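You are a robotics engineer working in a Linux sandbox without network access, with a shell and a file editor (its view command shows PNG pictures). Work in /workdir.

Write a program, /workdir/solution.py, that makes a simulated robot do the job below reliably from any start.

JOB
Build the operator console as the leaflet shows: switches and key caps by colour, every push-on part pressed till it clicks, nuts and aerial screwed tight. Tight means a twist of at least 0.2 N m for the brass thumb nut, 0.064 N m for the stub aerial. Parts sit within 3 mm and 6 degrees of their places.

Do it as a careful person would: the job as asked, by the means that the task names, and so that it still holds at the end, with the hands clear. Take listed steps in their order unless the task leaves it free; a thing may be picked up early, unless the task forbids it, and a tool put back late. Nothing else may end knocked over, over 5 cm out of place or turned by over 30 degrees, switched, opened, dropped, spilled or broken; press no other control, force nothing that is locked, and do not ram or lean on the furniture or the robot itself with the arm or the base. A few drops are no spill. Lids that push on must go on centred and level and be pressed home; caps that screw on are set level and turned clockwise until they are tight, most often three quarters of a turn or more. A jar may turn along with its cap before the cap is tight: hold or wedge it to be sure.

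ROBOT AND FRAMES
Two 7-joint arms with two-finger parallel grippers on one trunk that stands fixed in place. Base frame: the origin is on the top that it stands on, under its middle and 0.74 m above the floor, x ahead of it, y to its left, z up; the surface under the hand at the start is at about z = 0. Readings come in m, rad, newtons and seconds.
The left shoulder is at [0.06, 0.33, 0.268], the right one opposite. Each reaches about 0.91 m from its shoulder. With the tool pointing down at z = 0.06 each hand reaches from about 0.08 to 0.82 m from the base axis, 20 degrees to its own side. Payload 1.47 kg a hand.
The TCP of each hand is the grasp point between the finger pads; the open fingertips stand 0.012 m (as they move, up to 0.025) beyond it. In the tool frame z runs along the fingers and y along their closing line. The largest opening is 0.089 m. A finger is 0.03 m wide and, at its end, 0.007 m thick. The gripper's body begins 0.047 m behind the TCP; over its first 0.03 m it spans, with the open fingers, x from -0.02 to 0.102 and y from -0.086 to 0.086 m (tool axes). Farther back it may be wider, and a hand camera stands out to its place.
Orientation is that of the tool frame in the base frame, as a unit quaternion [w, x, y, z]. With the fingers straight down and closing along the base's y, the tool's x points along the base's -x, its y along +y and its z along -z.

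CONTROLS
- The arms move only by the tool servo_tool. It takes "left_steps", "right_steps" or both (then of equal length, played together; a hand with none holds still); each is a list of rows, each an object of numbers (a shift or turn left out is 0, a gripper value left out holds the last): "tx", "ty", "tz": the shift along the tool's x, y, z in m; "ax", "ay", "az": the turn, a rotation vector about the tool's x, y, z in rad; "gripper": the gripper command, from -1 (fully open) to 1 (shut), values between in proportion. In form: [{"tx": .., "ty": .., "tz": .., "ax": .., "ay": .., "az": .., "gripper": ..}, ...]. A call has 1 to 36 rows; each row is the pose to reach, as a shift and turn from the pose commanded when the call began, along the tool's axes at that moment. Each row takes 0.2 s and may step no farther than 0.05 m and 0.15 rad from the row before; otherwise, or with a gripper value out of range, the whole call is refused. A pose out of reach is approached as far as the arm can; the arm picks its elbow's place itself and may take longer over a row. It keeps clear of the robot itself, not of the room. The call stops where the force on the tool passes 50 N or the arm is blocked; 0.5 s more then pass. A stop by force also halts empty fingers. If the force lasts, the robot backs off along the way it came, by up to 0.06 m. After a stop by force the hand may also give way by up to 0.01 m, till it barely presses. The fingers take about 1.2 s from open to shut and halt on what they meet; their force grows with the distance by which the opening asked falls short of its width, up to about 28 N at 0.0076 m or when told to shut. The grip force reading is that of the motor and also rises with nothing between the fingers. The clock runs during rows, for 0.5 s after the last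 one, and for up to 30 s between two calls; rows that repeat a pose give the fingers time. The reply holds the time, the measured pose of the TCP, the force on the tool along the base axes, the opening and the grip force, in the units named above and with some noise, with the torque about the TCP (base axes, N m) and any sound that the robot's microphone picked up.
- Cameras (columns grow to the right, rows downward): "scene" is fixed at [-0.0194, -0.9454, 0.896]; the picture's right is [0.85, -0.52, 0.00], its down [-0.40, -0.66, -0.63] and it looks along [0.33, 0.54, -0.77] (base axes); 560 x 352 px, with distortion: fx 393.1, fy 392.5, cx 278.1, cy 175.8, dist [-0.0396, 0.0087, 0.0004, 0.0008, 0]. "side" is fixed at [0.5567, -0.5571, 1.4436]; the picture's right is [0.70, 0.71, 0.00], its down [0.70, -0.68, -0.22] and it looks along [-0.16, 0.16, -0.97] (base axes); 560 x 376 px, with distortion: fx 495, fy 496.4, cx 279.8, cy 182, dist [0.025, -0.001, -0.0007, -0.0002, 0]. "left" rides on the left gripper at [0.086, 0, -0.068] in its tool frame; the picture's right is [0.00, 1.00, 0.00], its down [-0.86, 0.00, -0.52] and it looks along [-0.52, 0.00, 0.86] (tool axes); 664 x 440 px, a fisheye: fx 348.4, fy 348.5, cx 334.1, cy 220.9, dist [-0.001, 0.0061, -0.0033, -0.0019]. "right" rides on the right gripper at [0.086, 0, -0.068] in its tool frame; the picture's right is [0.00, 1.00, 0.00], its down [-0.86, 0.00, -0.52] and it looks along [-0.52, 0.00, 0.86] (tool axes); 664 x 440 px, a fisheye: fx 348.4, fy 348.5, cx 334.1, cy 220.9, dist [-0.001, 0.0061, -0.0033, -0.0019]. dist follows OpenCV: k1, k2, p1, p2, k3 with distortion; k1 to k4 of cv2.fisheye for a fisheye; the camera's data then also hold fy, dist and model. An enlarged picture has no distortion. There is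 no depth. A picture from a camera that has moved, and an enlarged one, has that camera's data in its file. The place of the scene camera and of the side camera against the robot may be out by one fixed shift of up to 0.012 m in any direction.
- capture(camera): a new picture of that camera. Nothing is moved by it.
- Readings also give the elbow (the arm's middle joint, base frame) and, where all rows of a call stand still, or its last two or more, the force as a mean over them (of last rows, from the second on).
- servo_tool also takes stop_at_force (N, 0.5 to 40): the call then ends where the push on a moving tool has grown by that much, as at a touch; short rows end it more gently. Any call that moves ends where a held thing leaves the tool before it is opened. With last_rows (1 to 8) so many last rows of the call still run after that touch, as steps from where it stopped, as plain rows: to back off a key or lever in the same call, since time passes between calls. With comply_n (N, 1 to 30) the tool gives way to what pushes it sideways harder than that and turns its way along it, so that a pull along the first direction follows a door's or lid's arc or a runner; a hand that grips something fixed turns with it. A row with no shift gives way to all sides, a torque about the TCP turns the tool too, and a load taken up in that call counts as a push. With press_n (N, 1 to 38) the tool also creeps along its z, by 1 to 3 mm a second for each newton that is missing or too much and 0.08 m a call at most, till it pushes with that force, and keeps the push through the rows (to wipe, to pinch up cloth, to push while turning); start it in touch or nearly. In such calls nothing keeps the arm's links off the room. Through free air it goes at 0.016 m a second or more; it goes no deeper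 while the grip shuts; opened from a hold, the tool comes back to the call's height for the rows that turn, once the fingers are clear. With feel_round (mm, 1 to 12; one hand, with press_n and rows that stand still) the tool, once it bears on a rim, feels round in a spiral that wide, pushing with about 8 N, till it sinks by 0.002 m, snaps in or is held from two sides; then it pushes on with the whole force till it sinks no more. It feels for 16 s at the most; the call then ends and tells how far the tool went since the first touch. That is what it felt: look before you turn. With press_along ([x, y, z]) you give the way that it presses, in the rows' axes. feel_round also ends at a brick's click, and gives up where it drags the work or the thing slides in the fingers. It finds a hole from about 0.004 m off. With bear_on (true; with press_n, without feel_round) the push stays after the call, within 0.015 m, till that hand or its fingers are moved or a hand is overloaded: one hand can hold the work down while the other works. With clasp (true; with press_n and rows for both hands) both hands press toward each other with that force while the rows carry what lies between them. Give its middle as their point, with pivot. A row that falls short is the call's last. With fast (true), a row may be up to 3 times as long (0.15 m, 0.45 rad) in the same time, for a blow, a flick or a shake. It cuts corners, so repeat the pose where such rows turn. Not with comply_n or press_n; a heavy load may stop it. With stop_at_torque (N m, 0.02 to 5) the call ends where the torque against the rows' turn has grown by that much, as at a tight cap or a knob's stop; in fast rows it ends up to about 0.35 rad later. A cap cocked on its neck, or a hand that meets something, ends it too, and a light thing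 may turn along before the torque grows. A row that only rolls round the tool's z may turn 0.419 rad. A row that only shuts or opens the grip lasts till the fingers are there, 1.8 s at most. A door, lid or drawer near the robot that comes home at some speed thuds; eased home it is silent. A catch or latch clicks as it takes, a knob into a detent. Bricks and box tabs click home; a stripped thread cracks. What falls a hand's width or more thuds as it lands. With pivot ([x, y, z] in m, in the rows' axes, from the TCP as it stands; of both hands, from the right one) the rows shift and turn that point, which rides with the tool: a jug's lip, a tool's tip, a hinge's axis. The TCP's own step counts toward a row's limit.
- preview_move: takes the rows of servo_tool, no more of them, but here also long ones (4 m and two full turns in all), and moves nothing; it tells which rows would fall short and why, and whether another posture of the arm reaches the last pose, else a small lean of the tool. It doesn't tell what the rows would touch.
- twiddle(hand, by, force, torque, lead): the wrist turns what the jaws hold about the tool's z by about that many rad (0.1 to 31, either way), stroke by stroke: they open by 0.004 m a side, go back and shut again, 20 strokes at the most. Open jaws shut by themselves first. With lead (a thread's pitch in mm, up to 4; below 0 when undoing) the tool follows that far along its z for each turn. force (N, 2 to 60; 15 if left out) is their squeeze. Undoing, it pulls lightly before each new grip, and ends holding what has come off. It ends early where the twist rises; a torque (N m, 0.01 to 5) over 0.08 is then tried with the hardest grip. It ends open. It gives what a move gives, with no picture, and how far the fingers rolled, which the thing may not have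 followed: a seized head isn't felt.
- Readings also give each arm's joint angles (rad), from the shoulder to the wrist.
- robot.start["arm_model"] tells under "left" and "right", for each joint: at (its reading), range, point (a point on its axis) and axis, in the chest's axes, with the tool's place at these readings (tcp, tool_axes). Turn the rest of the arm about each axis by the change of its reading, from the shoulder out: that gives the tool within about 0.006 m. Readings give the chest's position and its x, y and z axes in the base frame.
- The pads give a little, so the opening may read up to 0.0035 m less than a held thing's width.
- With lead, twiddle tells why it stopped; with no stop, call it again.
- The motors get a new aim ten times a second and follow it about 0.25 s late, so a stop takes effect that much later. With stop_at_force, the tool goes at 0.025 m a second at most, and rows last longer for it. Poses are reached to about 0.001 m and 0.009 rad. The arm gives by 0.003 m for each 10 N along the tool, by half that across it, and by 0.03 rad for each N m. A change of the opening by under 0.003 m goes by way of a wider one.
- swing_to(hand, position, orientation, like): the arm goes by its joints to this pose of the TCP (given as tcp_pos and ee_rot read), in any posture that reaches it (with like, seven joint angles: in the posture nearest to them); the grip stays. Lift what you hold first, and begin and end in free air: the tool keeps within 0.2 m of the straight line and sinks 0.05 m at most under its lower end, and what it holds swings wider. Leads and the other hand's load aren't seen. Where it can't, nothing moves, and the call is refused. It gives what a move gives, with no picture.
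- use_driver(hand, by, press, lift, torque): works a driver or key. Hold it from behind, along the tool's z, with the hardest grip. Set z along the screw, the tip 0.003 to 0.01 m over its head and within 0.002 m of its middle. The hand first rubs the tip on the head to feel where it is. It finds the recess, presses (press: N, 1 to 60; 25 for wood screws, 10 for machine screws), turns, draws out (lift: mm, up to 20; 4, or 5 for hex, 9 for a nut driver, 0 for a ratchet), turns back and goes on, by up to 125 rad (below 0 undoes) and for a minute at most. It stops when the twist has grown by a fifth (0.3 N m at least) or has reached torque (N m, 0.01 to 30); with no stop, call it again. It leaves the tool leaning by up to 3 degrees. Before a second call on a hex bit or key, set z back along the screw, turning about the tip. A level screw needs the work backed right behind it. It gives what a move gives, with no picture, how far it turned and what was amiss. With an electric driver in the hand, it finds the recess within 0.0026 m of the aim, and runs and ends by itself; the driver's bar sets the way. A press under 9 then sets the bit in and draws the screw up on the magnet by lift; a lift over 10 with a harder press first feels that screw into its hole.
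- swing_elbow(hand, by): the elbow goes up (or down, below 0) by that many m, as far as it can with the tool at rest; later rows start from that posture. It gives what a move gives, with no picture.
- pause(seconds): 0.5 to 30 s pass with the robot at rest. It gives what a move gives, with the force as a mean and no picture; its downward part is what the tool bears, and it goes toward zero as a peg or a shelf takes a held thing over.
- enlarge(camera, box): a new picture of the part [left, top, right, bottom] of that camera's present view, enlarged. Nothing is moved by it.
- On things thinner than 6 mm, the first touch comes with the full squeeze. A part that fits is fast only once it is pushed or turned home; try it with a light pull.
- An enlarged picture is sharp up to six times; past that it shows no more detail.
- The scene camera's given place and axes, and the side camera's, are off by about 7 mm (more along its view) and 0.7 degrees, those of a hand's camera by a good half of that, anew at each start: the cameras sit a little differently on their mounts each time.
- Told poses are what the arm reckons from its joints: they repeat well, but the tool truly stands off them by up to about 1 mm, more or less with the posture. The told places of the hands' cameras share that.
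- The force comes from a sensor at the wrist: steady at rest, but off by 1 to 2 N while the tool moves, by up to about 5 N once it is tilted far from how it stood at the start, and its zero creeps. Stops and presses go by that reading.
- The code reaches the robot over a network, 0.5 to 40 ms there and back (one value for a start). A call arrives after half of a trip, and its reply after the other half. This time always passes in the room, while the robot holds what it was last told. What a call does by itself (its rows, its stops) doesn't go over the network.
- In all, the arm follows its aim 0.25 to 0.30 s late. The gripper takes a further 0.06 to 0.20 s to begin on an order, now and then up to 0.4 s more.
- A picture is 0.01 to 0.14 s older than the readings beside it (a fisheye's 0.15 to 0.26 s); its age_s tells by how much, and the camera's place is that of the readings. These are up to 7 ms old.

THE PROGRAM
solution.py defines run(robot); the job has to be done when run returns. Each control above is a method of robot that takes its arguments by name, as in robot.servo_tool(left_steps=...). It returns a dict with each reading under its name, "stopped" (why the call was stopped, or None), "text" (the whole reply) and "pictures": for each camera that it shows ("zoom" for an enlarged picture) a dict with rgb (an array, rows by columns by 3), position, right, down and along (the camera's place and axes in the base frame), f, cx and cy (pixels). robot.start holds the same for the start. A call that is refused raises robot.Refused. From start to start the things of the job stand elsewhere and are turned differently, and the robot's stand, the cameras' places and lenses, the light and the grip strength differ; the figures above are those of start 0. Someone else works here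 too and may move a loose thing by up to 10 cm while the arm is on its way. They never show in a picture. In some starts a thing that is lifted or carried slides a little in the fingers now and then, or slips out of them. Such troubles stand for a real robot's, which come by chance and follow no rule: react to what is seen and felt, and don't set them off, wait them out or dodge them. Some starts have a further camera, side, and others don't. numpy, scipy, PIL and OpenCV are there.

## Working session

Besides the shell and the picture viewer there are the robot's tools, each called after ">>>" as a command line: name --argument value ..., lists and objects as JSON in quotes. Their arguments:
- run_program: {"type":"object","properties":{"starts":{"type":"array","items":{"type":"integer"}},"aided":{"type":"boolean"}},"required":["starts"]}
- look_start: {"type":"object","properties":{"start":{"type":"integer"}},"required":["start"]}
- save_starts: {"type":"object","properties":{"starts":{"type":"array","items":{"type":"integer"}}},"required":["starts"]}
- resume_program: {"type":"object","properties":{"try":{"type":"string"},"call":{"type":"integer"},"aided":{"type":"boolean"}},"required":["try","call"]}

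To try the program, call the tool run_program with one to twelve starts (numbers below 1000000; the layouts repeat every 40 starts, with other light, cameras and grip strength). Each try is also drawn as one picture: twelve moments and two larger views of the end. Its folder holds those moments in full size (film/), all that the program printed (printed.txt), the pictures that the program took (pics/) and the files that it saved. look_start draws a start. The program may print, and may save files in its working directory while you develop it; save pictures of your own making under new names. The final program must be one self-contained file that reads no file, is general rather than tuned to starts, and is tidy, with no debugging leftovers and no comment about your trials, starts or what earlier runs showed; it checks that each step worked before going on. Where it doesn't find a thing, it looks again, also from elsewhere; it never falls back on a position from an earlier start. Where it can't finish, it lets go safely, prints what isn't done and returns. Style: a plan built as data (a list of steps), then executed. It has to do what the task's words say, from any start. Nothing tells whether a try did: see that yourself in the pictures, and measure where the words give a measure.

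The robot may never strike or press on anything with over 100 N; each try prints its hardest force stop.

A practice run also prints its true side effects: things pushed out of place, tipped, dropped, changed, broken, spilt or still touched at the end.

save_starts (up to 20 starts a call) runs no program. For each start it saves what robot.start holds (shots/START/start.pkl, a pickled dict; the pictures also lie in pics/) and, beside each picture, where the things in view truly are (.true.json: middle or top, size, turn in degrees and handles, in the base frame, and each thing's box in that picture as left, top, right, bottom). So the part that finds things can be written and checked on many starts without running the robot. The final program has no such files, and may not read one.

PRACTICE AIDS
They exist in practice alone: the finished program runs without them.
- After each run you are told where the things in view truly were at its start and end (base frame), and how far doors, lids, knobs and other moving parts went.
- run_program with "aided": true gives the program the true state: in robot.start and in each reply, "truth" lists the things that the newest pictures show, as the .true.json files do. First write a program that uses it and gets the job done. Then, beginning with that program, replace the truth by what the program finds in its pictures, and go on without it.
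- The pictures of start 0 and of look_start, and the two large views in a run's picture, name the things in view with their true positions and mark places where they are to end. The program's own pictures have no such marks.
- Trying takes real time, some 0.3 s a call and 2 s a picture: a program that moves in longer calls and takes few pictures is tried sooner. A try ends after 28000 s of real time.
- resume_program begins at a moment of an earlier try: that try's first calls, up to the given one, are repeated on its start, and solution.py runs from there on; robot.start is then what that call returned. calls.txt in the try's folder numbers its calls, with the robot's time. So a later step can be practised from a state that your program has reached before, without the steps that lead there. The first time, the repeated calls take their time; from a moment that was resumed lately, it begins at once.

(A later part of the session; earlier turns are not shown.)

```bash
cd /workdir; sed -n 555,1130p tmp/final.py | head -c 29900
```

```text
    offsets = np.arange(-np.ceil(reach) - 2, np.ceil(reach) + 3)
    lines = pixels[:, None] + offsets[:, None] * normals[:, None]
    along = normals[:, None, ::-1] * [1.5, -1.5]
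    profile = stress_hue(sum(view.colours(lines + side * along) for side in (-1, 0, 1)) / 3)
    slope = np.einsum('nkc,nc->nk', profile[:, 2:] - profile[:, :-2], steps)
    slope /= 2 * (steps ** 2).sum(1)[:, None]
    before, middle, after = slope[:, :-2], slope[:, 1:-1], slope[:, 2:]
    peaks = middle * (middle >= before) * (middle > after) * (middle > 0.04)
    best = (peaks * np.exp(-0.5 * (offsets[2:-2] / reach) ** 2)).argmax(1)
    at = np.arange(len(best)), best
    between = (before - after)[at] / np.minimum(2 * (before + after - 2 * middle)[at], -1e-9)
    return offsets[2:-2][best] + np.clip(between, -0.5, 0.5), peaks[at] > 0


def align(views, bodies, spread, reach, gap, others=(), mount_spread=None):
    """Fits the bodies, as one rigid whole, to the edges in the views.

    The spreads tell how far the first body's pose (and the camera's mount, which is then
    corrected too) may be off. Returns its pose and the share of edges that agree.
    """
    anchor, agreed = bodies[0][1], 0.0
    bodies = [(solids, inv(anchor) @ place) for solids, place in bodies]
    prior = np.r_[spread, np.full(6, 1e-7) if mount_spread is None else mount_spread] ** -2.0
    total = np.zeros(12)
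    for span in np.geomspace(reach, 0.0006, 5):
        placed, rows = [(solids, anchor @ place) for solids, place in bodies], []
        for view in views:
            points, pixels, normals, steps = expected_edges(view, placed, others, gap)
            if len(points) == 0:
                continue
            seen = apply(inv(view.camera), points)
            scale = view.focal / seen[:, 2]
            window = max(1.5, span * np.median(scale))
            offsets, found = find_edges(view, pixels, normals, steps, window)
            pull = np.c_[normals, -(normals * seen[:, :2]).sum(1) / seen[:, 2]] * scale[:, None]
            drag = pull @ view.camera[:3, :3].T @ anchor[:3, :3]
            rows.append(np.c_[drag, np.cross(apply(inv(anchor), points), drag), -pull,
                              -np.cross(seen, pull), offsets, found, 0 * offsets + window,
                              min(1, 100 / len(points)) / (1 + (0.0002 * scale) ** 2)])
        if not rows:
            return anchor, 0.0
        rates, (offsets, found, window, trust) = np.vstack(rows)[:, :12], np.vstack(rows)[:, 12:].T
        change = np.zeros(12)
        for narrowing in np.arange(1.5, 6):
            error = (offsets - rates @ change) / np.maximum(0.6, window / narrowing)
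            weights = trust * found / (1 + error ** 2) ** 2
            change = np.linalg.solve(rates.T @ (rates * weights[:, None]) + np.diag(prior),
                                     rates.T @ (weights * offsets) - prior * total)
        total += change
        anchor = anchor @ nudge(change[:6])
        if mount_spread is not None:
            views[0].lens.mount = views[0].lens.mount @ nudge(change[6:])
        agreed = np.mean(found * (np.abs(offsets - rates @ change) < np.maximum(1.5, 0.8 * window)))
    return anchor, agreed


# ------------------------------------------------------------------------------ the hands
# A stance is (x, y, z, heading, pitch) of the TCP. At pitch 0 the fingers point straight down;
# they close across the heading, and the camera looks along it.

WIDEST = 0.0887
FINGER_HALF = 0.0155    # half the width of a finger
SHOULDER_HEIGHT, UPPER_ARM, FOREARM = 0.268, 0.298, 0.351
ARM_GIVE = 0.0003       # metres for each newton along the tool
LOOK_ANGLE = 0.36       # between the fingers and the middle of the camera's free view

# Joint angles of an arm that points straight ahead: on its perch, and in two ways at its gate.
AT_REST = (0, 0, 0, 1.9, 0, 1.3, 0)
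ELBOW_UP = (0, -0.8, 0, 2.77, 0, 1.16, 0)
ELBOW_OUT = (0.68, -0.92, -0.6, 2.75, -0.46, 1.27, 0.45)


class Mishap(Exception):
    """Something did not go as it should; the step is tried again."""


class Loss(Mishap):
    """A part is no longer where it was."""

    def __init__(self, thing):
        super().__init__(f'the {thing.part} is no longer where it was')
        self.thing = thing


class Impasse(Exception):
    """The job cannot be carried on."""


def tools_at(stances):
    stances = np.atleast_2d(stances)
    tools = np.tile(np.eye(4), (len(stances), 1, 1))
    tools[:, :3, :3] = Rotation.from_euler('ZY', stances[:, 3:] + [0, np.pi]).as_matrix()
    tools[:, :3, 3] = stances[:, :3]
    return tools


def tool_at(stance):
    return tools_at(stance)[0]


def stance_of(tool):
    heading = np.arctan2(-tool[0, 1], tool[1, 1])
    lean = tool[:2, 2] @ [np.cos(heading), np.sin(heading)]
    return np.r_[tool[:3, 3], heading, np.arctan2(-lean, -tool[2, 2])]


def raised(stance, by):
    return stance + [0, 0, by, 0, 0]


def vantage(point, distance, heading, pitch):
    """The stance from which the camera has the point in the middle of its free view."""
    tool = tool_at([0, 0, 0, heading, pitch])
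    sight = tool[:3, :3] @ [-np.sin(LOOK_ANGLE), 0, np.cos(LOOK_ANGLE)]
    return np.r_[point - distance * sight - apply(tool, Lens.NOMINAL[:3, 3]), heading, pitch]


def hand_spheres(opening):
    """Spheres (x, y, z, radius, in the tool frame) that cover the gripper and its camera."""
    tip, half = fingertip_reach(opening) / MM, opening / MM / 2
    finger = [(x, half + 3.6, tip - back, 3.7) for x in (-12, -6, 0, 6, 12) for back in (3.6, 11)]
    finger += [(x, half + 6.5, tip - back, 6.5) for x in (-9, 9) for back in (22, 33)]
    finger += [(x, half + 11.5, tip - back, 5) for x in (-3, 3) for back in (13, 20)]
    finger += [(0, half + 9, tip - 30, 9)]
    finger += [(0, half + 14, tip - 52, 15), (0, half + 27, tip - 76, 16)]
    finger += [(0, 26, z, 28) for z in (-72, -105, -135)]
    body = [(0, 0, -72, 28), (0, 0, -150, 42), (0, 0, -185, 52), (0, 0, -245, 45),
            (-36, 0, -100, 29), (92, 0, -83, 21), (60, 0, -105, 12)]
    return np.vstack([finger, np.multiply(finger, [1, -1, 1, 1]), body]) * MM


def load_spheres(name, held):
    """Spheres (in the tool frame) that cover a held part."""
    kind = KINDS[name]
    half = kind.size[:2] / 2
    radius = 0.006 if kind.large else norm(half) if kind.turns else half[0]
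    points = [(0, 0, radius)]
    if kind.large:
        points = [(x, y, 0.003) for x in np.linspace(-half[0], half[0], 15)
                  for y in np.linspace(-half[1], half[1], 9)]
    return np.c_[apply(held, points), np.full(len(points), radius)]


class Hand:
    """One arm with its gripper and camera."""

    def __init__(self, robot, name):
        self.robot, self.name, self.reading = robot, name, robot.start
        self.side = 1 if name == 'left' else -1
        self.shoulder = np.array([0.06, 0.33 * self.side])
        self.lens = Lens()
        self.fisheye = robot.capture(camera=name)['pictures'][name]
        self.aim = self.tool
        self.load = None        # the held part, with its pose in the tool frame
        self.span = 0.0         # the opening with which it was taken
        self.clicked = False
        self.rest = self.perch(0.5, 0.36)

    def perch(self, reach, height):
        """A stance high up at the arm's own side, out of the other's way."""
        outward = 1.2 * self.side
        return np.r_[self.out_at(outward, reach), height, outward + np.pi, 0]

    def gate(self, stance):
        """A stance in free air, by way of which the arm folds to one close to its base."""
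        return np.r_[self.out_at(self.bearing(stance), 0.25), 0.2, stance[3], 0]

    def out_at(self, bearing, reach):
        return self.shoulder + reach * np.array([np.cos(bearing), np.sin(bearing)])

    def order(self, control, **arguments):
        """Works one of the robot's controls, and listens for a catch that takes or lets go."""
        self.reading = getattr(self.robot, control)(**arguments)
        heard = ' '.join(re.findall(r'^heard.*', self.reading['text'], re.MULTILINE))
        self.clicked = (self.clicked or 'snap' in heard or 'click' in heard) and 'pop' not in heard

    def read(self, key):
        return np.array(self.reading[f'{self.name}_{key}'])

    @property
    def tool(self):
        tool = pose(*self.read('tcp_pos'))
        tool[:3, :3] = Rotation.from_quat(np.roll(self.read('ee_rot'), -1)).as_matrix()
        return tool

    @property
    def stance(self):
        return stance_of(self.aim)

    @property
    def opening(self):
        return float(self.read('gripper_width'))

    @property
    def resting(self):
        return norm(self.aim[:3, 3] - self.rest[:3]) < 0.02

    @property
    def contorted(self):
        """Whether the upper arm has rolled too far for the elbow to be swung back."""
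        return abs(self.read('joint angles')[2]) > QUARTER

    @property
    def miss(self):
        """How far the tool is from where it was sent."""
        return step_of(inv(self.aim) @ self.tool)

    def bearing(self, places):
        offset = np.asarray(places)[..., :2] - self.shoulder
        return np.arctan2(offset[..., 1], offset[..., 0])

    def twist(self, stances):
        """About how far the last joint is from the middle of its range."""
        return wrap(stances[..., 3] - self.bearing(stances) - np.pi)

    def wrists(self, tools):
        """Where the forearm ends, from the shoulder, for each pose of the tool."""
        heads = tools[:, :3] @ [0, 0, -0.25, 1] - [*self.shoulder, SHOULDER_HEIGHT]
        inward = np.cross(np.cross([0, 0, 1], heads), tools[:, :3, 2])
        return heads + 0.076 * inward / norm(inward, axis=1, keepdims=True)

    def reach_to_spare(self, stances):
        """How far the worst of the stances is from stretching or folding the arm, or meeting the other."""
        stances = np.atleast_2d(stances)
        if np.abs(self.twist(stances)).max() > 2.75:
            return -1.0
        span = norm(self.wrists(tools_at(stances)), axis=1)
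        apart = norm(stances[:, :2] - self.shoulder * [1, -1], axis=1)
        return min(span.min() - 0.104, 0.64 - span.max(), apart.min() - 0.18)

    def folds(self, stances):
        """Whether any of the stances folds the arm so far that the elbow has to go aside."""
        return norm(self.wrists(tools_at(stances)), axis=1).min() < 0.145

    def spheres(self, stances, opening, load):
        """For each stance the centres, and the radii, of spheres that cover forearm, hand and load."""
        tools, local = tools_at(stances), hand_spheres(opening)
        if load:
            local = np.vstack([local, load_spheres(load.name, load.place)])
        centres = np.einsum('sij,kj->ski', tools[:, :3, :3], local[:, :3]) + tools[:, None, :3, 3]
        wrists = self.wrists(tools)
        span = norm(wrists, axis=1, keepdims=True)
        along = (UPPER_ARM ** 2 - FOREARM ** 2 + span ** 2) / (2 * span)
        upward = [0, 0, 1] - wrists * wrists[:, 2:] / span ** 2
        upward *= np.sqrt(np.maximum(UPPER_ARM ** 2 - along ** 2, 0)) / norm(upward, axis=1, keepdims=True)
        forearms = np.linspace(wrists, wrists * along / span + upward, 7, axis=1)[:, :4]
        return (np.hstack([centres, forearms + [*self.shoulder, SHOULDER_HEIGHT]]),
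                np.r_[local[:, 3], 0.055, 0.048, 0.048, 0.048])

    def between(self, stances, shift=0.04, turn=0.13):
        """Stances along straight lines through the given ones, never past the wrist's stop."""
        path = [stances[0]]
        for goal in stances[1:]:
            start = path[-1]
            swept = wrap(self.bearing(goal) - self.bearing(start)) + self.twist(goal) - self.twist(start)
            change = np.r_[goal[:3] - start[:3], swept, goal[4] - start[4]]
            count = int(max(norm(change[:3]) / shift, norm(change[3:]) / turn)) + 1
            path += [start + change * (i + 1) / count for i in range(count)]
        return np.array(path[1:])

    def rows(self, path):
        rows, turn = [], np.zeros(3)
        for tool in tools_at(path):
            shift, short = np.split(step_of(inv(self.aim) @ tool), 2)
            # Past half a turn the rotation vector has to go on the long way round.
            ways = np.outer(1 + np.array([0, -1, 1]) * 2 * np.pi / (norm(short) + 1e-12), short)
            turn = ways[norm(ways - turn, axis=1).argmin()]
            rows.append(dict(zip(('tx', 'ty', 'tz', 'ax', 'ay', 'az'), np.r_[shift, turn].tolist())))
        return rows

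    def can_follow(self, stances):
        path = self.between([self.stance, *stances], 0.15, 0.5)
        preview = self.robot.preview_move(**{f'{self.name}_steps': self.rows(path[:22])})
        return 'fall short' not in preview['text']

    def servo(self, rows, **options):
        self.order('servo_tool', **{f'{self.name}_steps': rows}, **options)
        if self.load and self.opening < 0.7 * self.span:
            lost, self.aim = Thing(self.load.name, self.tool @ self.load.place), self.tool
            self.let_go(self.span - self.opening + 0.006)
            raise Loss(lost)

    def follow(self, stances, shift=0.04, **options):
        """Moves through the stances; returns False if something stopped the hand."""
        path = self.between([self.stance, *stances], shift)
        for part in np.array_split(path, len(path) // 20 + 1):
            self.servo(self.rows([*part, part[-1]]), **options)
            self.aim = tool_at(part[-1])
            if not self.reading['stopped'] and norm(self.miss[:3]) > 0.0012:
                self.servo([{}])
            if self.reading['stopped'] or norm(self.miss[:3]) > 0.005:
                self.aim = self.tool
                return False
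            # Rows count from the commanded pose, which the arm misses by a little each time.
            self.aim = self.aim @ nudge(0.3 * self.miss)
        return True

    def move(self, *stances, **options):
        if not self.follow(stances, **options):
            raise Mishap(f'the {self.name} hand was stopped on its way')

    def settle(self, stance):
        """Moves to the stance, and makes up for what the arm misses it by."""
        for _ in range(4):
            self.move(stance, shift=0.01)
            self.aim = self.tool
            if norm(self.aim[:2, 3] - stance[:2]) < 0.0003:
                break

    def swing(self, stance, posture):
        """Goes to the stance by the joints, into the posture; returns False if it cannot."""
        turn = Rotation.from_matrix(tool_at(stance)[:3, :3])
        like = posture + self.side * np.r_[-self.bearing(stance), np.zeros(5), self.twist(stance)]
        try:
            self.order('swing_to', hand=self.name, position=stance[:3].tolist(),
                       orientation=np.roll(turn.as_quat(), 1).tolist(), like=like.tolist())
        except self.robot.Refused:
            return False
        self.aim = self.tool
        return True

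    def swing_home(self):
        perches = (self.perch(reach, height) for reach in (0.42, 0.5, 0.35) for height in (0.36, 0.44, 0.52))
        if any(self.swing(perch, AT_REST) for perch in perches):
            self.move(self.rest)
        if not self.resting:
            raise Mishap(f'the {self.name} hand found no way to its rest')

    def lift_elbow(self):
        """Keeps the elbow from drifting out of the arm's usual posture."""
        if abs(np.sin(self.read('joint angles')[1:3]).prod()) > 0.2 and not self.contorted:
            with suppress(self.robot.Refused):
                self.order('swing_elbow', hand=self.name, by=0.3)
                self.aim = self.tool

    def set_jaws(self, opening):
        if abs(opening - self.opening) > 0.002:
            self.servo([dict(gripper=float(np.clip(1 - 2 * opening / WIDEST, -1, 1)))])

    def let_go(self, play):
        self.load = None
        self.set_jaws(self.opening + play)

    def press(self, force, **options):
        """Pushes straight down with the force, till there is a click or the hand sinks no more."""
        for _ in range(4):
            height = self.tool[2, 3]
            down = (self.aim[:3, :3].T @ [0, 0, -1]).tolist()
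            self.servo([{}] * 6, press_n=force, press_along=down, **options)
            self.aim = pose(0, 0, -ARM_GIVE * max(self.read('ft_force')[2], 0)) @ self.tool
            if options or self.clicked or height - self.tool[2, 3] < 0.0008:
                break

    def ease_off(self):
        self.follow([stance_of(self.tool)])

    def turn(self, angle, lead, torque):
        """Screws by strokes; returns how far the fingers rolled and whether the torque was reached."""
        self.order('twiddle', hand=self.name, by=angle, force=15, torque=torque, lead=lead)
        self.aim = self.tool
        rolled = re.search(r'fingers rolled: (-?[\d.]+)', self.reading['text'])
        return abs(float(rolled[1])) if rolled else 0.0, 'torque' in (self.reading['stopped'] or '')

    def look(self, point, radius):
        """An enlarged picture of what lies within the radius of the point."""
        self.order('pause', seconds=0.5)
        x, y, z = apply(inv(self.tool @ self.lens.mount), point)
        focal, aside = self.fisheye['f'], np.hypot(x, y) + 1e-9
        middle = focal * np.arctan2(aside, z) * np.array([x, y]) / aside
        middle += self.fisheye['cx'], self.fisheye['cy']
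        half, size = min(focal * np.arctan2(radius, norm([x, y, z])), 185), self.fisheye['rgb'].shape[1::-1]
        middle = np.clip(middle, half, np.array(size) - half)
        box = np.r_[middle - half, middle + half].astype(int).tolist()
        picture = self.robot.enlarge(camera=self.name, box=box)['pictures']['zoom']
        # The camera's axes are told more finely than the tool's.
        axes = np.c_[picture['right'], picture['down'], picture['along']] @ Lens.NOMINAL[:3, :3].T
        tool = self.tool
        tool[:3, :3] = Rotation.from_matrix(axes).as_matrix()
        return View(picture, tool, self.opening, self.lens)


# ------------------------------------------------------------------------------ the bench

ROBOT_FEET = [Solid('white', (0, 210), 112, (60, y)) for y in (-330, 330)] + [
    Solid('white', (0, 20), 132, (60, y)) for y in (-330, 330)] + [Solid('black', (0, 600), 110)]
WALL = [Solid('white', (0, 900), (3000, 200), (0, 555))]       # from where the shell first stands
SURE_ENOUGH = 0.3       # the least score with which a sighting counts as a part
QUITE_SURE = 0.45


class Bench:
    """What is known to stand where."""

    def __init__(self):
        self.shell = None
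        self.fitted = [Thing('shell', np.eye(4))]       # the console, in the shell's frame
        self.things = []        # loose parts, and whatever else must not be touched
        self.fixtures = [(ROBOT_FEET, np.eye(4))]

    @property
    def deck(self):
        """The uppermost large part of the console."""
        return [part for part in self.fitted if part.kind.large][-1]

    def named(self, part):
        """The sightings of a loose part, the likeliest first; amid clutter they are less likely."""
        def likelihood(thing):
            amid = any(other.name == 'clutter' for other in self.near(thing.middle, 0.13))
            return thing.score - 0.2 * (amid and thing.score < 0.65)

        return sorted((thing for thing in self.things if thing.part == part), key=likelihood, reverse=True)

    def near(self, point, radius):
        """The small things within the radius of the point."""
        return [thing for thing in self.things
                if not thing.kind.large and norm(thing.middle[:2] - point[:2]) < radius]

    def on_seat(self, step):
        """The sightings of the step's part at its seat."""
        return [thing for thing in self.near((self.shell.place @ step.place)[:3, 3], 0.012) if thing.part == step.part]

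    def forget(self, things):
        self.things = [thing for thing in self.things if thing not in things]

    def console(self, without=None):
        return [(part.kind.solids, self.shell.place @ part.place)
                for part in self.fitted if part is not without]

    def screens(self):
        """The large things, which can hide small ones."""
        scene = self.fixtures[:1] + [thing.body for thing in self.things if thing.kind.large]
        return scene + [body for body, part in zip(self.console(), self.fitted) if part.kind.large]

    def backdrop(self):
        """All that is known well enough to be expected in a picture."""
        return self.console() + [thing.body for thing in self.things if thing.kind.large or thing.score > QUITE_SURE]

    def scene(self, without=None):
        scene = self.fixtures + [thing.body for thing in self.things if thing is not without]
        return scene + (self.console() if self.shell else [])

    def clearances(self, centres, radii, without=None):
        """For each set of spheres, the least gap between them and everything on the bench."""
        radii = np.broadcast_to(radii, centres.shape[:2])
        # The spheres of the arm, which are the large ones, keep well off the bench itself too.
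        gaps = np.where(radii > 0.04, np.minimum(centres[..., 2] - radii - 0.02, 0.03), 0.03)
        for solids, place in self.scene(without):
            local = apply(inv(place), centres)
            for solid in solids:
                near = local[..., 2] - radii < solid.top + 0.03
                if near.any():
                    gaps[near] = np.minimum(gaps[near], solid.distance(local[near]) - radii[near])
        return gaps.min(1)

    def floor_at(self, point):
        """The spot of the bench or of a large part at which something dropped over the point would rest."""
        floors = self.console() + [thing.body for thing in self.things if thing.kind.large and thing.kind.tips]
        depths, _ = cast(floors, np.r_[point[:2], 1], grid((0, 0), 0.012, 0.012, -1).reshape(-1, 3))
        return np.r_[point[:2], max(1 - np.median(depths), 0)]

    def exposed(self, view, spots, barriers):
        """Which of the spots are within reach and in sight, and not over or right beside the barriers."""
        shown = view.sees(spots, self.screens(), 15) & (norm(spots - self.shell.middle, axis=1) < 0.72)
        for solids, place in barriers:
            local = apply(inv(place), spots) * [1, 1, 0]
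            shown &= np.all([solid.distance(local + [0, 0, solid.low[2]]) > 0.008 for solid in solids], 0)
        return shown

    def find_large(self, name, views, near=None, height=0.0, spread=ON_BENCH):
        """Searches a mosaic of the views for a large thing; None if it is not there."""
        points, seen = mosaic(views, (0.38, -0.17), 0.8, 0.004, height + 0.005)
        points, seen = points[100:-100] - [0, 0, 0.005], seen[100:-100]
        yaws, allowed = np.arange(0, 2 * np.pi, 0.1) if KINDS[name].turns else [0], 1
        if near is not None:
            allowed = norm(points - near, axis=-1) < 0.3
        elif self.shell:
            allowed = norm(points - self.shell.middle, axis=-1) < 0.72
        # Glare can make the board lighter than the bench, so it is sought by its hue.
        found = guesses(name, points, seen, yaws, allowed, (name != 'board', 1, 1))
        for thing in found:
            first, *others = sorted(views, key=lambda view: norm(view.eye - thing.middle))[:2]
            fits = [align([view.detached()], [thing.body], spread, 0.012, 0.005, mount_spread=view.lens.play)
                    for view in [first, *(view for view in others if view.sees(thing.middle[None], border=60)[0])]]
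            thing.place, agreed = max(fits, key=lambda fit: fit[1])
            thing.score *= 0.4 if name == 'ball' else agreed
        best = max(found, key=lambda thing: thing.score)
        return best if best.score > 0.2 else None

    def note_large(self, views):
        for name in ('ball', 'board', 'plate'):
            if all(part.name != name for part in self.fitted) and (thing := self.find_large(name, views)):
                self.forget(self.named(name))
                self.things.append(thing)

    def note_fallen(self, view, name):
        """Notes a large part if the view shows it, be it flat on the bench or askew on something."""
        flat = self.find_large(name, [view])
        found = [flat, *(self.find_large(name, [view], None, height, ASKEW) for height in (0.01, 0.035))]
        for thing in filter(None, found[1:]):
            thing.stray = True
        found = [*filter(None, found), *self.named(name)]
        self.forget(self.named(name))
        self.things += sorted(found, key=lambda thing: thing.score - 0.15 * thing.stray)[-1:]

    def note_leaflet(self, views):
        """Finds the leaflet, which stands behind the shell in the arms' way."""
        leaflet = Thing('leaflet', self.shell.place @ pose(0.02, 0.3))
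        views = sorted(views, key=lambda view: norm(view.eye - leaflet.middle))[:4]
        leaflet.place = leaflet_pose(views, leaflet.place)
        leaflet.place, leaflet.score = align(views, [leaflet.body], ON_BENCH, 0.004, 0.005)
        self.forget(self.named('leaflet'))
        self.things.append(leaflet)
        return leaflet

    def note(self, thing):
        """Takes a sighting in, unless a surer one claims the same spot."""
        rivals = [other for other in self.near(thing.middle, 0.03) if 'clutter' in (thing.name, other.name)
                  or norm(other.middle - thing.middle) < 0.018]
        if all(other.score < thing.score for other in rivals):
            self.forget(rivals)
            self.things.append(thing)

    def scan(self, view, middle, half):
        """Notes the small things that the view shows on the bench."""
        spots = striking_spots(view, middle, half)
        for spot in spots[self.exposed(view, spots, self.screens())]:
            thing = recognise(view, spot * [1, 1, 0], self.screens())
            if thing.score < SURE_ENOUGH:
                colour = view.colours(view.pixels(spot[None, None]))[0, 0]
                if norm(features(colour)[1:]) < 0.45 and colour.mean() < 1.45:
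                    continue
                thing = Thing('clutter', pose(*spot[:2]), 0)
            self.note(thing)

    def comb(self, view, part, middle, half):
        """Notes a stray part if the view shows it, any way up, on the bench or on a large part."""
        def likely(things):
            tops = np.array([thing.middle + [0, 0, 0.012] for thing in things]).reshape(-1, 3)
            return sorted(compress(things, self.exposed(view, tops, barriers)), key=lambda thing: -thing.score)

        barriers = self.fixtures + [thing.body for thing in self.things if thing.kind.large and not thing.kind.tips]
        tiles, sightings = [self.floor_at(tile) for tile in grid(middle, half, 0.04).reshape(-1, 3)], []
        for rough in likely([resemblance(view, tile, name, 0.022) for tile in tiles for name in attitudes(part)])[:40]:
            if all(other.name != rough.name or norm((other.middle - rough.middle)[:2]) > 0.006 for other in sightings):
                thing = resemblance(view, self.floor_at(rough.middle), rough.name)
                thing.place, agreed = align([view], [thing.body], ON_BENCH, 0.003, 0.0015, self.screens())
                thing.score, thing.stray = agreed * novelty(view, thing, self.backdrop()), True
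                sightings.append(thing)
        for best in likely(sightings)[:1]:
            if best.score > 0.17:
                self.note(best)

    def review(self, view, middle, half):
        """Lets a close view overrule what was known of the small things that it shows."""
        known = self.near(middle, half)
        spots = np.array([thing.middle + [0, 0, 0.01] for thing in known]).reshape(-1, 3)
        for thing, shown in zip(known, view.sees(spots, self.screens(), 60)):
            if shown or (thing.stray and thing.score < SURE_ENOUGH):
                self.forget([thing])
            if shown and thing.name != 'clutter' and (again := self.confirm(view, thing)):
                self.things.append(again)
        self.scan(view, middle, half)

    def confirm(self, view, thing):
        """The small part as the view shows it near its known place; None if it is not there."""
        def evidence(seen):
            return seen.score * novelty(view, seen, self.backdrop())

        if thing.stray:
            seen = max((recognise(view, thing.middle, self.screens(), [name]) for name in attitudes(thing.part)),
                       key=evidence)
            seen.stray = True
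            return seen if evidence(seen) > 0.1 else None
        seen = recognise(view, thing.middle, self.screens(), attitudes(thing.part))
        if seen.score < 0.5:
            seen = max(seen, recognise(view, thing.middle, self.screens()), key=lambda seen: seen.score)
```

```bash
cd /workdir; sed -n 1095,1480p tmp/final.py | head -c 29900
```

```text
        barriers = self.fixtures + [thing.body for thing in self.things if thing.kind.large and not thing.kind.tips]
        tiles, sightings = [self.floor_at(tile) for tile in grid(middle, half, 0.04).reshape(-1, 3)], []
        for rough in likely([resemblance(view, tile, name, 0.022) for tile in tiles for name in attitudes(part)])[:40]:
            if all(other.name != rough.name or norm((other.middle - rough.middle)[:2]) > 0.006 for other in sightings):
                thing = resemblance(view, self.floor_at(rough.middle), rough.name)
                thing.place, agreed = align([view], [thing.body], ON_BENCH, 0.003, 0.0015, self.screens())
                thing.score, thing.stray = agreed * novelty(view, thing, self.backdrop()), True
                sightings.append(thing)
        for best in likely(sightings)[:1]:
            if best.score > 0.17:
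                self.note(best)

    def review(self, view, middle, half):
        """Lets a close view overrule what was known of the small things that it shows."""
        known = self.near(middle, half)
        spots = np.array([thing.middle + [0, 0, 0.01] for thing in known]).reshape(-1, 3)
        for thing, shown in zip(known, view.sees(spots, self.screens(), 60)):
            if shown or (thing.stray and thing.score < SURE_ENOUGH):
                self.forget([thing])
            if shown and thing.name != 'clutter' and (again := self.confirm(view, thing)):
                self.things.append(again)
        self.scan(view, middle, half)

    def confirm(self, view, thing):
        """The small part as the view shows it near its known place; None if it is not there."""
        def evidence(seen):
            return seen.score * novelty(view, seen, self.backdrop())

        if thing.stray:
            seen = max((recognise(view, thing.middle, self.screens(), [name]) for name in attitudes(thing.part)),
                       key=evidence)
            seen.stray = True
            return seen if evidence(seen) > 0.1 else None
        seen = recognise(view, thing.middle, self.screens(), attitudes(thing.part))
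        if seen.score < 0.5:
            seen = max(seen, recognise(view, thing.middle, self.screens()), key=lambda seen: seen.score)
        return seen if seen.part == thing.part and seen.score > SURE_ENOUGH / 2 else None


# ------------------------------------------------------------------------------ the plan

@dataclass
class Step:
    part: str
    onto: str               # the part of the console that guides it to its seat
    seat: tuple             # of the part's foot, in the shell's frame
    entry: float            # height of the foot at which the part first meets the console
    fixing: str             # 'click', 'lay' or 'screw'
    yaw: float = 0.0
    torque: float = 0.0     # N m at which a screwed part is tight
    turns: float = 0.0      # about how often it goes round till then
    lead: float = 0.0

    @property
    def place(self):
        return pose(*np.multiply(self.seat, MM), self.yaw)

    @property
    def travel(self):
        return (self.entry - self.seat[2]) * MM

    @property
    def thread(self):
        return self.turns * self.lead * MM


PLAN = [
    *(Step('motor', 'shell', (x, 47, 8.6), 13.9, 'click') for x in (-68, 68)),
    Step('battery', 'shell', (0, 47, 8.6), 12.8, 'lay', yaw=QUARTER),
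    Step('board', 'shell', (0, -26, 10.3), 21, 'lay'),
    Step('encoder', 'board', (68, -2, 13.3), 16.9, 'click'),
    Step('joystick', 'board', (-72, -22, 13.3), 16.9, 'click'),
    *(Step(f'{colour} switch', 'board', (x, -44, 13.3), 16.9, 'click') for colour, x in KEYS.items()),
    Step('plate', 'shell', (0, 0, 30.8), 49, 'lay'),
    *(Step('nut', 'shell', (x, 30, 33.8), 42.7, 'screw', torque=0.2, turns=6, lead=1.25)
      for x in (-112, 112)),
    *(Step(f'{colour} cap', f'{colour} switch', (x, -44, 37.7), 44.1, 'click') for colour, x in KEYS.items()),
    Step('knob', 'encoder', (68, -2, 37.3), 46.2, 'click'),
    Step('grip', 'joystick', (-72, -22, 39), 49, 'click'),
    Step('aerial', 'shell', (60, 94, 22), 28.3, 'screw', torque=0.064, turns=3, lead=1.1),
]

SURVEY = [(0.23, -0.15), (0.52, -0.15), (0.52, -0.45), (0.50, -0.75), (0.23, -0.75), (0.25, -0.45),
          (0.23, 0.15), (0.52, 0.15), (0.52, 0.45), (0.25, 0.45)]
ROOMY = 0.012           # a gap that is ample
NARROW = 0.002          # the least gap that the fingers go into
HOVER_HEIGHT = 0.08     # of the empty fingertips
JAW_PLAY = 0.012        # how much wider than a part the jaws open to take it
TIPPING_PITCH = 1.08    # at which a toppled part is put down
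ATTEMPTS = 12           # for each step

# Holds as (pitch, offset of the part from the fingers' middle); a leaning finger uses its lower corner.
LEANING_HOLDS = [(pitch, -0.016 * pitch) for pitch in (0, 0.25, -0.25, 0.5, -0.5)]
CRAMPED_HOLDS = [(pitch, aside) for pitch in np.linspace(-0.6, 0.6, 11) for aside in np.linspace(-0.02, 0.02, 9)]


def carry_height(kind):
    """Of a carried part's foot; a large one may pivot in the fingers and then hangs lower."""
    return 0.115 if kind.large else 0.065


def hover_height(kind):
    """By how much the hand stands above its grasp to look at a part."""
    return HOVER_HEIGHT - kind.tips + 0.05 * kind.large


@dataclass
class Grasp:
    hand: Hand
    stance: np.ndarray
    load: Thing             # the part as it is to be put down, with its pose in the tool frame
    width: float
    play: float
    cost: float             # of taking the part so
    seating: float = 0.0    # the cost of bringing it to its seat


# ------------------------------------------------------------------------------ the work

class Builder:
    def __init__(self, robot):
        self.robot, self.bench = robot, Bench()
        self.hands = [Hand(robot, 'right'), Hand(robot, 'left')]
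        self.random = np.random.default_rng(0)
        self.failed_grasps = []
        self.unconfirmed = []       # sightings that a close view did not bear out

    # ---- getting about

    def gaps(self, hand, stances, opening=None, load=None, without=None):
        return self.bench.clearances(*hand.spheres(stances, opening or hand.opening, load), without)

    def routes(self, hand, goal):
        """Clear ways to the goal, the shortest first: straight, or through one or two other stances."""
        start = hand.stance
        ends = self.gaps(hand, [start, goal], load=hand.load).min()
        least = min(ROOMY, ends - 0.2 * abs(ends))

        def detour(share):
            via = start + share * (goal - start)
            via[:3] += self.random.normal(0, [0.1, 0.1, 0.04]) * self.random.uniform(0.3, 1.5)
            via[2] = max(via[2], min(start[2], goal[2]))
            via[3] = self.random.choice([start[3], goal[3], hand.bearing(via) + self.random.uniform(0.6, 5.7)])
            return via

        def length(stances):
            return norm(np.diff(hand.between([start, start, *stances]), axis=0) * [1, 1, 1, 0.1, 0.1], axis=1).sum()

        def candidates():
            yield [goal]
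            for shares in ([0.5], [0.15, 0.85]):
                yield from sorted(([*map(detour, shares), goal] for _ in range(250)), key=length)

        for stances in candidates():
            path = hand.between([start, *stances], 0.015, 0.08)
            if hand.reach_to_spare(path) > min(0, hand.reach_to_spare(start)) - 0.002:
                if all(self.gaps(hand, path[first::4], load=hand.load).min() > least
                       for first in range(min(4, len(path)))):
                    yield stances

    def rise(self, hand):
        """Lifts the hand, or the part in it, above the things on the bench."""
        lowest = hand.aim[2, 3] - fingertip_reach(hand.opening) - HOVER_HEIGHT
        if hand.load:
            lowest = (hand.aim @ hand.load.place)[2, 3] - carry_height(hand.load.kind)
        if lowest < -0.003:
            hand.move(raised(hand.stance, -lowest), shift=0.02)

    def travel(self, hand, goal, then=()):
        """Moves to the goal if it, and the stances that are to follow, can be reached."""
        self.rise(hand)
        for stances in islice(self.routes(hand, goal), 3):
            if hand.can_follow([*stances, *then]):
                if hand.follow(stances):
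                    if not hand.folds([goal, *then]):
                        hand.lift_elbow()
                    return True
                if hand.reading['stopped']:
                    raise Mishap(f'the {hand.name} hand met something on its way')
                break
        return False

    def park(self, hand):
        if not self.travel(hand, hand.rest):
            hand.follow([raised(hand.stance, hand.rest[2] - hand.stance[2])])
        if hand.contorted or not hand.resting:
            hand.swing_home()

    def go(self, hand, goal, then=()):
        """Travels to the goal, with the other hand out of the way and both arms in their usual posture."""
        for each in sorted(self.hands, key=lambda each: each is hand):
            if each.contorted or not (each is hand or each.resting):
                self.park(each)
        for stances, posture in (([hand.stance], ELBOW_UP), ([goal, *then], ELBOW_OUT)):
            if hand.folds(stances) and self.travel(hand, hand.gate(stances[0])):
                hand.swing(hand.gate(stances[0]), posture)
        return self.travel(hand, goal, then)

    # ---- looking

    def observe(self, point, distance):
        """A view of the point and what lies around it, from as straight above as can be."""
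        point, options = np.r_[point[:2], 0.0], []
        for hand in self.hands:
            for turn in np.arange(-2.4, 2.5, 0.6):
                for pitch in (0.75, 0.55, 0.36, 0.18, 0):
                    stance = vantage(point, distance, hand.bearing(point) + np.pi + turn, pitch)
                    cost = abs(pitch - LOOK_ANGLE) + 0.1 * abs(turn) + norm(point[:2] - hand.shoulder)
                    if hand.reach_to_spare(stance) > 0.02:
                        options.append((cost, hand, stance))
        options = [option for option in sorted(options, key=lambda option: option[0])
                   if self.gaps(option[1], option[2], WIDEST)[0] > 2 * ROOMY]
        for _, hand, stance in options[:6]:
            if self.go(hand, stance):
                if hand.opening < WIDEST - 0.005:
                    hand.set_jaws(WIDEST)
                return hand.look(point, 0.52 * distance)
        return None

    def survey(self):
        """Finds the shell and all that lies around it, and calibrates the cameras on the way."""
        bench = self.bench
        for hand in self.hands:
            hand.move(raised(hand.stance, max(0.35 - hand.stance[2], 0)))
            hand.swing_home()
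        views = [view for spot in SURVEY if (view := self.observe(spot, 0.42))]
        for hand in self.hands:
            near = [view.image[::8, ::8] for view in views if view.lens is hand.lens][:2]
            hand.lens.grey = np.percentile(near, 45, axis=(0, 1, 2))
        bench.shell = bench.find_large('shell', views)
        if bench.shell is None:
            raise Mishap('the shell was not found')
        bench.fixtures[1:] = [(WALL, bench.shell.place)]
        glimpse = self.find_leaflet(views)
        bench.note_large(views)
        for hand in self.hands[::-1]:
            self.calibrate(hand, views)
        bench.note_large(views)
        leaflet = self.find_leaflet(views)
        if max(glimpse.score, leaflet.score) < 0.2:
            raise Mishap('the leaflet was not found')
        views += filter(None, [self.observe(apply(leaflet.place, [x, 0, 0]), 0.36) for x in (0.3, -0.3)])
        for view in views:
            bench.scan(view, view.eye, 0.36)

    def find_leaflet(self, views):
        """Finds the leaflet in the views, adding further ones while its pose is in doubt."""
        for aside in (0.15, -0.15, 0):
            if (leaflet := self.bench.note_leaflet(views)).score > SURE_ENOUGH:
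                return leaflet
            views += filter(None, [self.observe(apply(self.bench.shell.place, [aside, 0.2, 0]), 0.42)])
        return self.bench.note_leaflet(views)

    def prepare(self):
        for _ in range(3):
            try:
                return self.survey()
            except Mishap as mishap:
                print(f'Survey: {mishap}')
        raise Impasse('the bench could not be surveyed')

    def calibrate(self, hand, views):
        """Finds how the camera truly sits on the hand, by viewing one large thing from all round."""
        subject = self.bench.shell
        if norm(subject.middle[:2] - hand.shoulder) > 0.62:
            subject = min([subject, *self.bench.named('plate'), *self.bench.named('board')],
                          key=lambda thing: abs(norm(thing.middle[:2] - hand.shoulder) - 0.4))
        views = [view for view in views if view.lens is hand.lens and view.sees(subject.middle[None], border=30)[0]]
        for turn, pitch, distance in ((-2.3, 0, 0.2), (-1.1, 0.4, 0.33), (0, 0, 0.18), (1.1, 0.4, 0.2), (2.3, 0, 0.28)):
            stance = vantage(subject.middle, distance, hand.bearing(subject.middle) + np.pi + turn, pitch)
            if hand.reach_to_spare(stance) > 0 and self.gaps(hand, stance)[0] > 2 * ROOMY and self.go(hand, stance):
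                views.append(hand.look(subject.middle, 0.15))
        if len(views) > 1:
            for reach in (0.02, 0.004):
                subject.place, _ = align(views, [subject.body], ON_BENCH, reach, 0.004, mount_spread=Lens.PLAY)
            hand.lens.play = None

    def seek(self, part, spots):
        """Looks at one spot after another till one more such part has surely turned up."""
        def count():
            return sum(thing.score > QUITE_SURE for thing in bench.named(part))

        bench = self.bench
        known = count()
        for spot in spots + self.random.normal(0, 0.015, np.shape(spots)):
            if view := self.observe(spot, 0.36):
                if KINDS[part].large:
                    bench.note_fallen(view, part)
                else:
                    bench.comb(view, part, spot, 0.15)
                    bench.scan(view, view.eye, 0.36)
            if count() > known:
                break

    def find(self, part):
        """The likeliest such loose part; it is sought anew all over the bench if none is known."""
        spots = sorted(SURVEY, key=lambda spot: norm(spot - self.bench.shell.middle[:2]))
        for shift in ((0, 0), (0.08, 0.15)):
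            if not self.bench.named(part):
                self.seek(part, np.add(spots, shift))
        if not self.bench.named(part):
            raise Impasse(f'the {part} was not found')
        return self.bench.named(part)[0]

    def find_again(self, thing):
        """Seeks a thing around the place where it went missing."""
        bench = self.bench
        if thing is not bench.shell:
            around = 0.13 * np.array([(0, 0), (-1, 1), (1, -1), (-1, -1), (1, 1)])
            self.seek(thing.part, thing.middle[:2] + around)
        elif views := [view for y in (-0.2, 0.2, 0) if (view := self.observe(thing.middle + [0, y, 0], 0.42))]:
            if found := bench.find_large(bench.deck.name, views, thing.middle, bench.deck.middle[2]):
                bench.shell.place = found.place @ inv(bench.deck.place)
            for view in views:
                bench.scan(view, view.eye, 0.36)

    def measure(self, hand, thing):
        """Looks closely at the thing and its neighbours, and returns it as it stands now."""
        bench = self.bench
        view = hand.look(thing.middle, 0.16 if thing.kind.large else 0.075)
        if thing.kind.large:
            bench.forget([thing])
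            spread = ASKEW if thing.stray else ON_BENCH
            place, agreed = align([view], [thing.body], spread, 0.008, 0.003, bench.screens())
            if agreed > 0.55:
                bench.things.append(Thing(thing.name, place, agreed, thing.stray))
        else:
            bench.review(view, thing.middle, 0.085)
        for other in bench.named(thing.part):
            if norm(other.middle - thing.middle) < 0.025:
                return other
        # Glare can hide a fallen part from close by; one that is sighted at the same spot again is felt for.
        if thing.stray and any(norm((other.middle - thing.middle)[:2]) < 0.008 for other in self.unconfirmed):
            return thing
        self.unconfirmed.append(thing)
        raise Loss(thing)

    def locate(self, view, step, screens=()):
        """Corrects the console's pose, and the view's camera, by what is seen round the step's seat."""
        bench = self.bench
        deck, guide = bench.deck, next(part for part in bench.fitted if part.name == step.onto)
        place, agreed = align([view], bench.console(), level(0.01, 0.05), 0.014, 0.002, screens)
        if agreed < 0.3:
            raise Loss(bench.shell)
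        bench.shell.place, view.lens = place, copy(view.lens)
        place, agreed = align([view], [(deck.kind.solids, bench.shell.place @ deck.place)], level(0.001, 0.005),
                              0.002, 0.002, [*bench.console(deck), *screens], [0.001] * 3 + [0.004] * 3)
        if agreed > 0.35:
            bench.shell.place = place @ inv(deck.place)
        place, agreed = align([view], [(guide.kind.solids, bench.shell.place @ guide.place)], level(0.001, 0.002),
                              0.002, 0.002 if guide.kind.large else 0.0007, [*bench.console(guide), *screens])
        if agreed > 0.45:
            bench.shell.place = place @ inv(guide.place)

    def see_load(self, hand, view, screens):
        """The held part's pose in the tool frame as the view shows it, and how well it agrees."""
        load, kind = hand.load, hand.load.kind
        place, agreed = align([view], [(kind.solids, view.tool @ load.place)], level(0.002, 0.02),
                              0.003, 0.003 if kind.large else 0.001, screens)
        return inv(view.tool) @ place, agreed

    def check_hold(self, hand, view):
        """The held part's pose in the tool frame, if it is still held as it was taken."""
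        held, agreed = self.see_load(hand, view, self.bench.console())
        least = (0.55 if hand.load.kind.large else 0.4) * hand.load.score
        if norm(held[:3, 3] - hand.load.middle) > 0.0012 or agreed < least:
            raise Mishap(f'the {hand.load.part} has slid in the fingers')
        return held

    # ---- choosing how to hold a part

    def grasp(self, hand, thing, heading, pitch, aside, width, play=JAW_PLAY):
        """The grasp that has the part so far aside from the fingers' middle; None if it cannot be had."""
        kind = thing.kind
        corner = (0.0048 if kind.large else 0.0025) + FINGER_HALF * abs(np.sin(pitch)) + aside * np.sin(pitch)
        if corner > kind.tips + (0.007 if kind.large else 0.0035):
            return None
        tips = apply(thing.place, kind.hold) + [0, 0, max(kind.tips, corner)]
        stance = np.r_[tips - apply(tool_at([0, 0, 0, heading, pitch]), [aside, 0, fingertip_reach(width)]),
                       heading, pitch]
        path = np.array([raised(stance, by) for by in (0, 0.012, 0.035, hover_height(kind))])
        spare = hand.reach_to_spare(path)
        if spare < 0 or (gap := self.gaps(hand, path, width + play, without=thing).min()) < NARROW:
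            return None
        cost = 3 * max(0, 1 - gap / ROOMY) + max(0, 1 - spare / 0.04)
        cost += 0.15 * abs(hand.twist(stance)) + self.random.uniform(0, 0.2)
```

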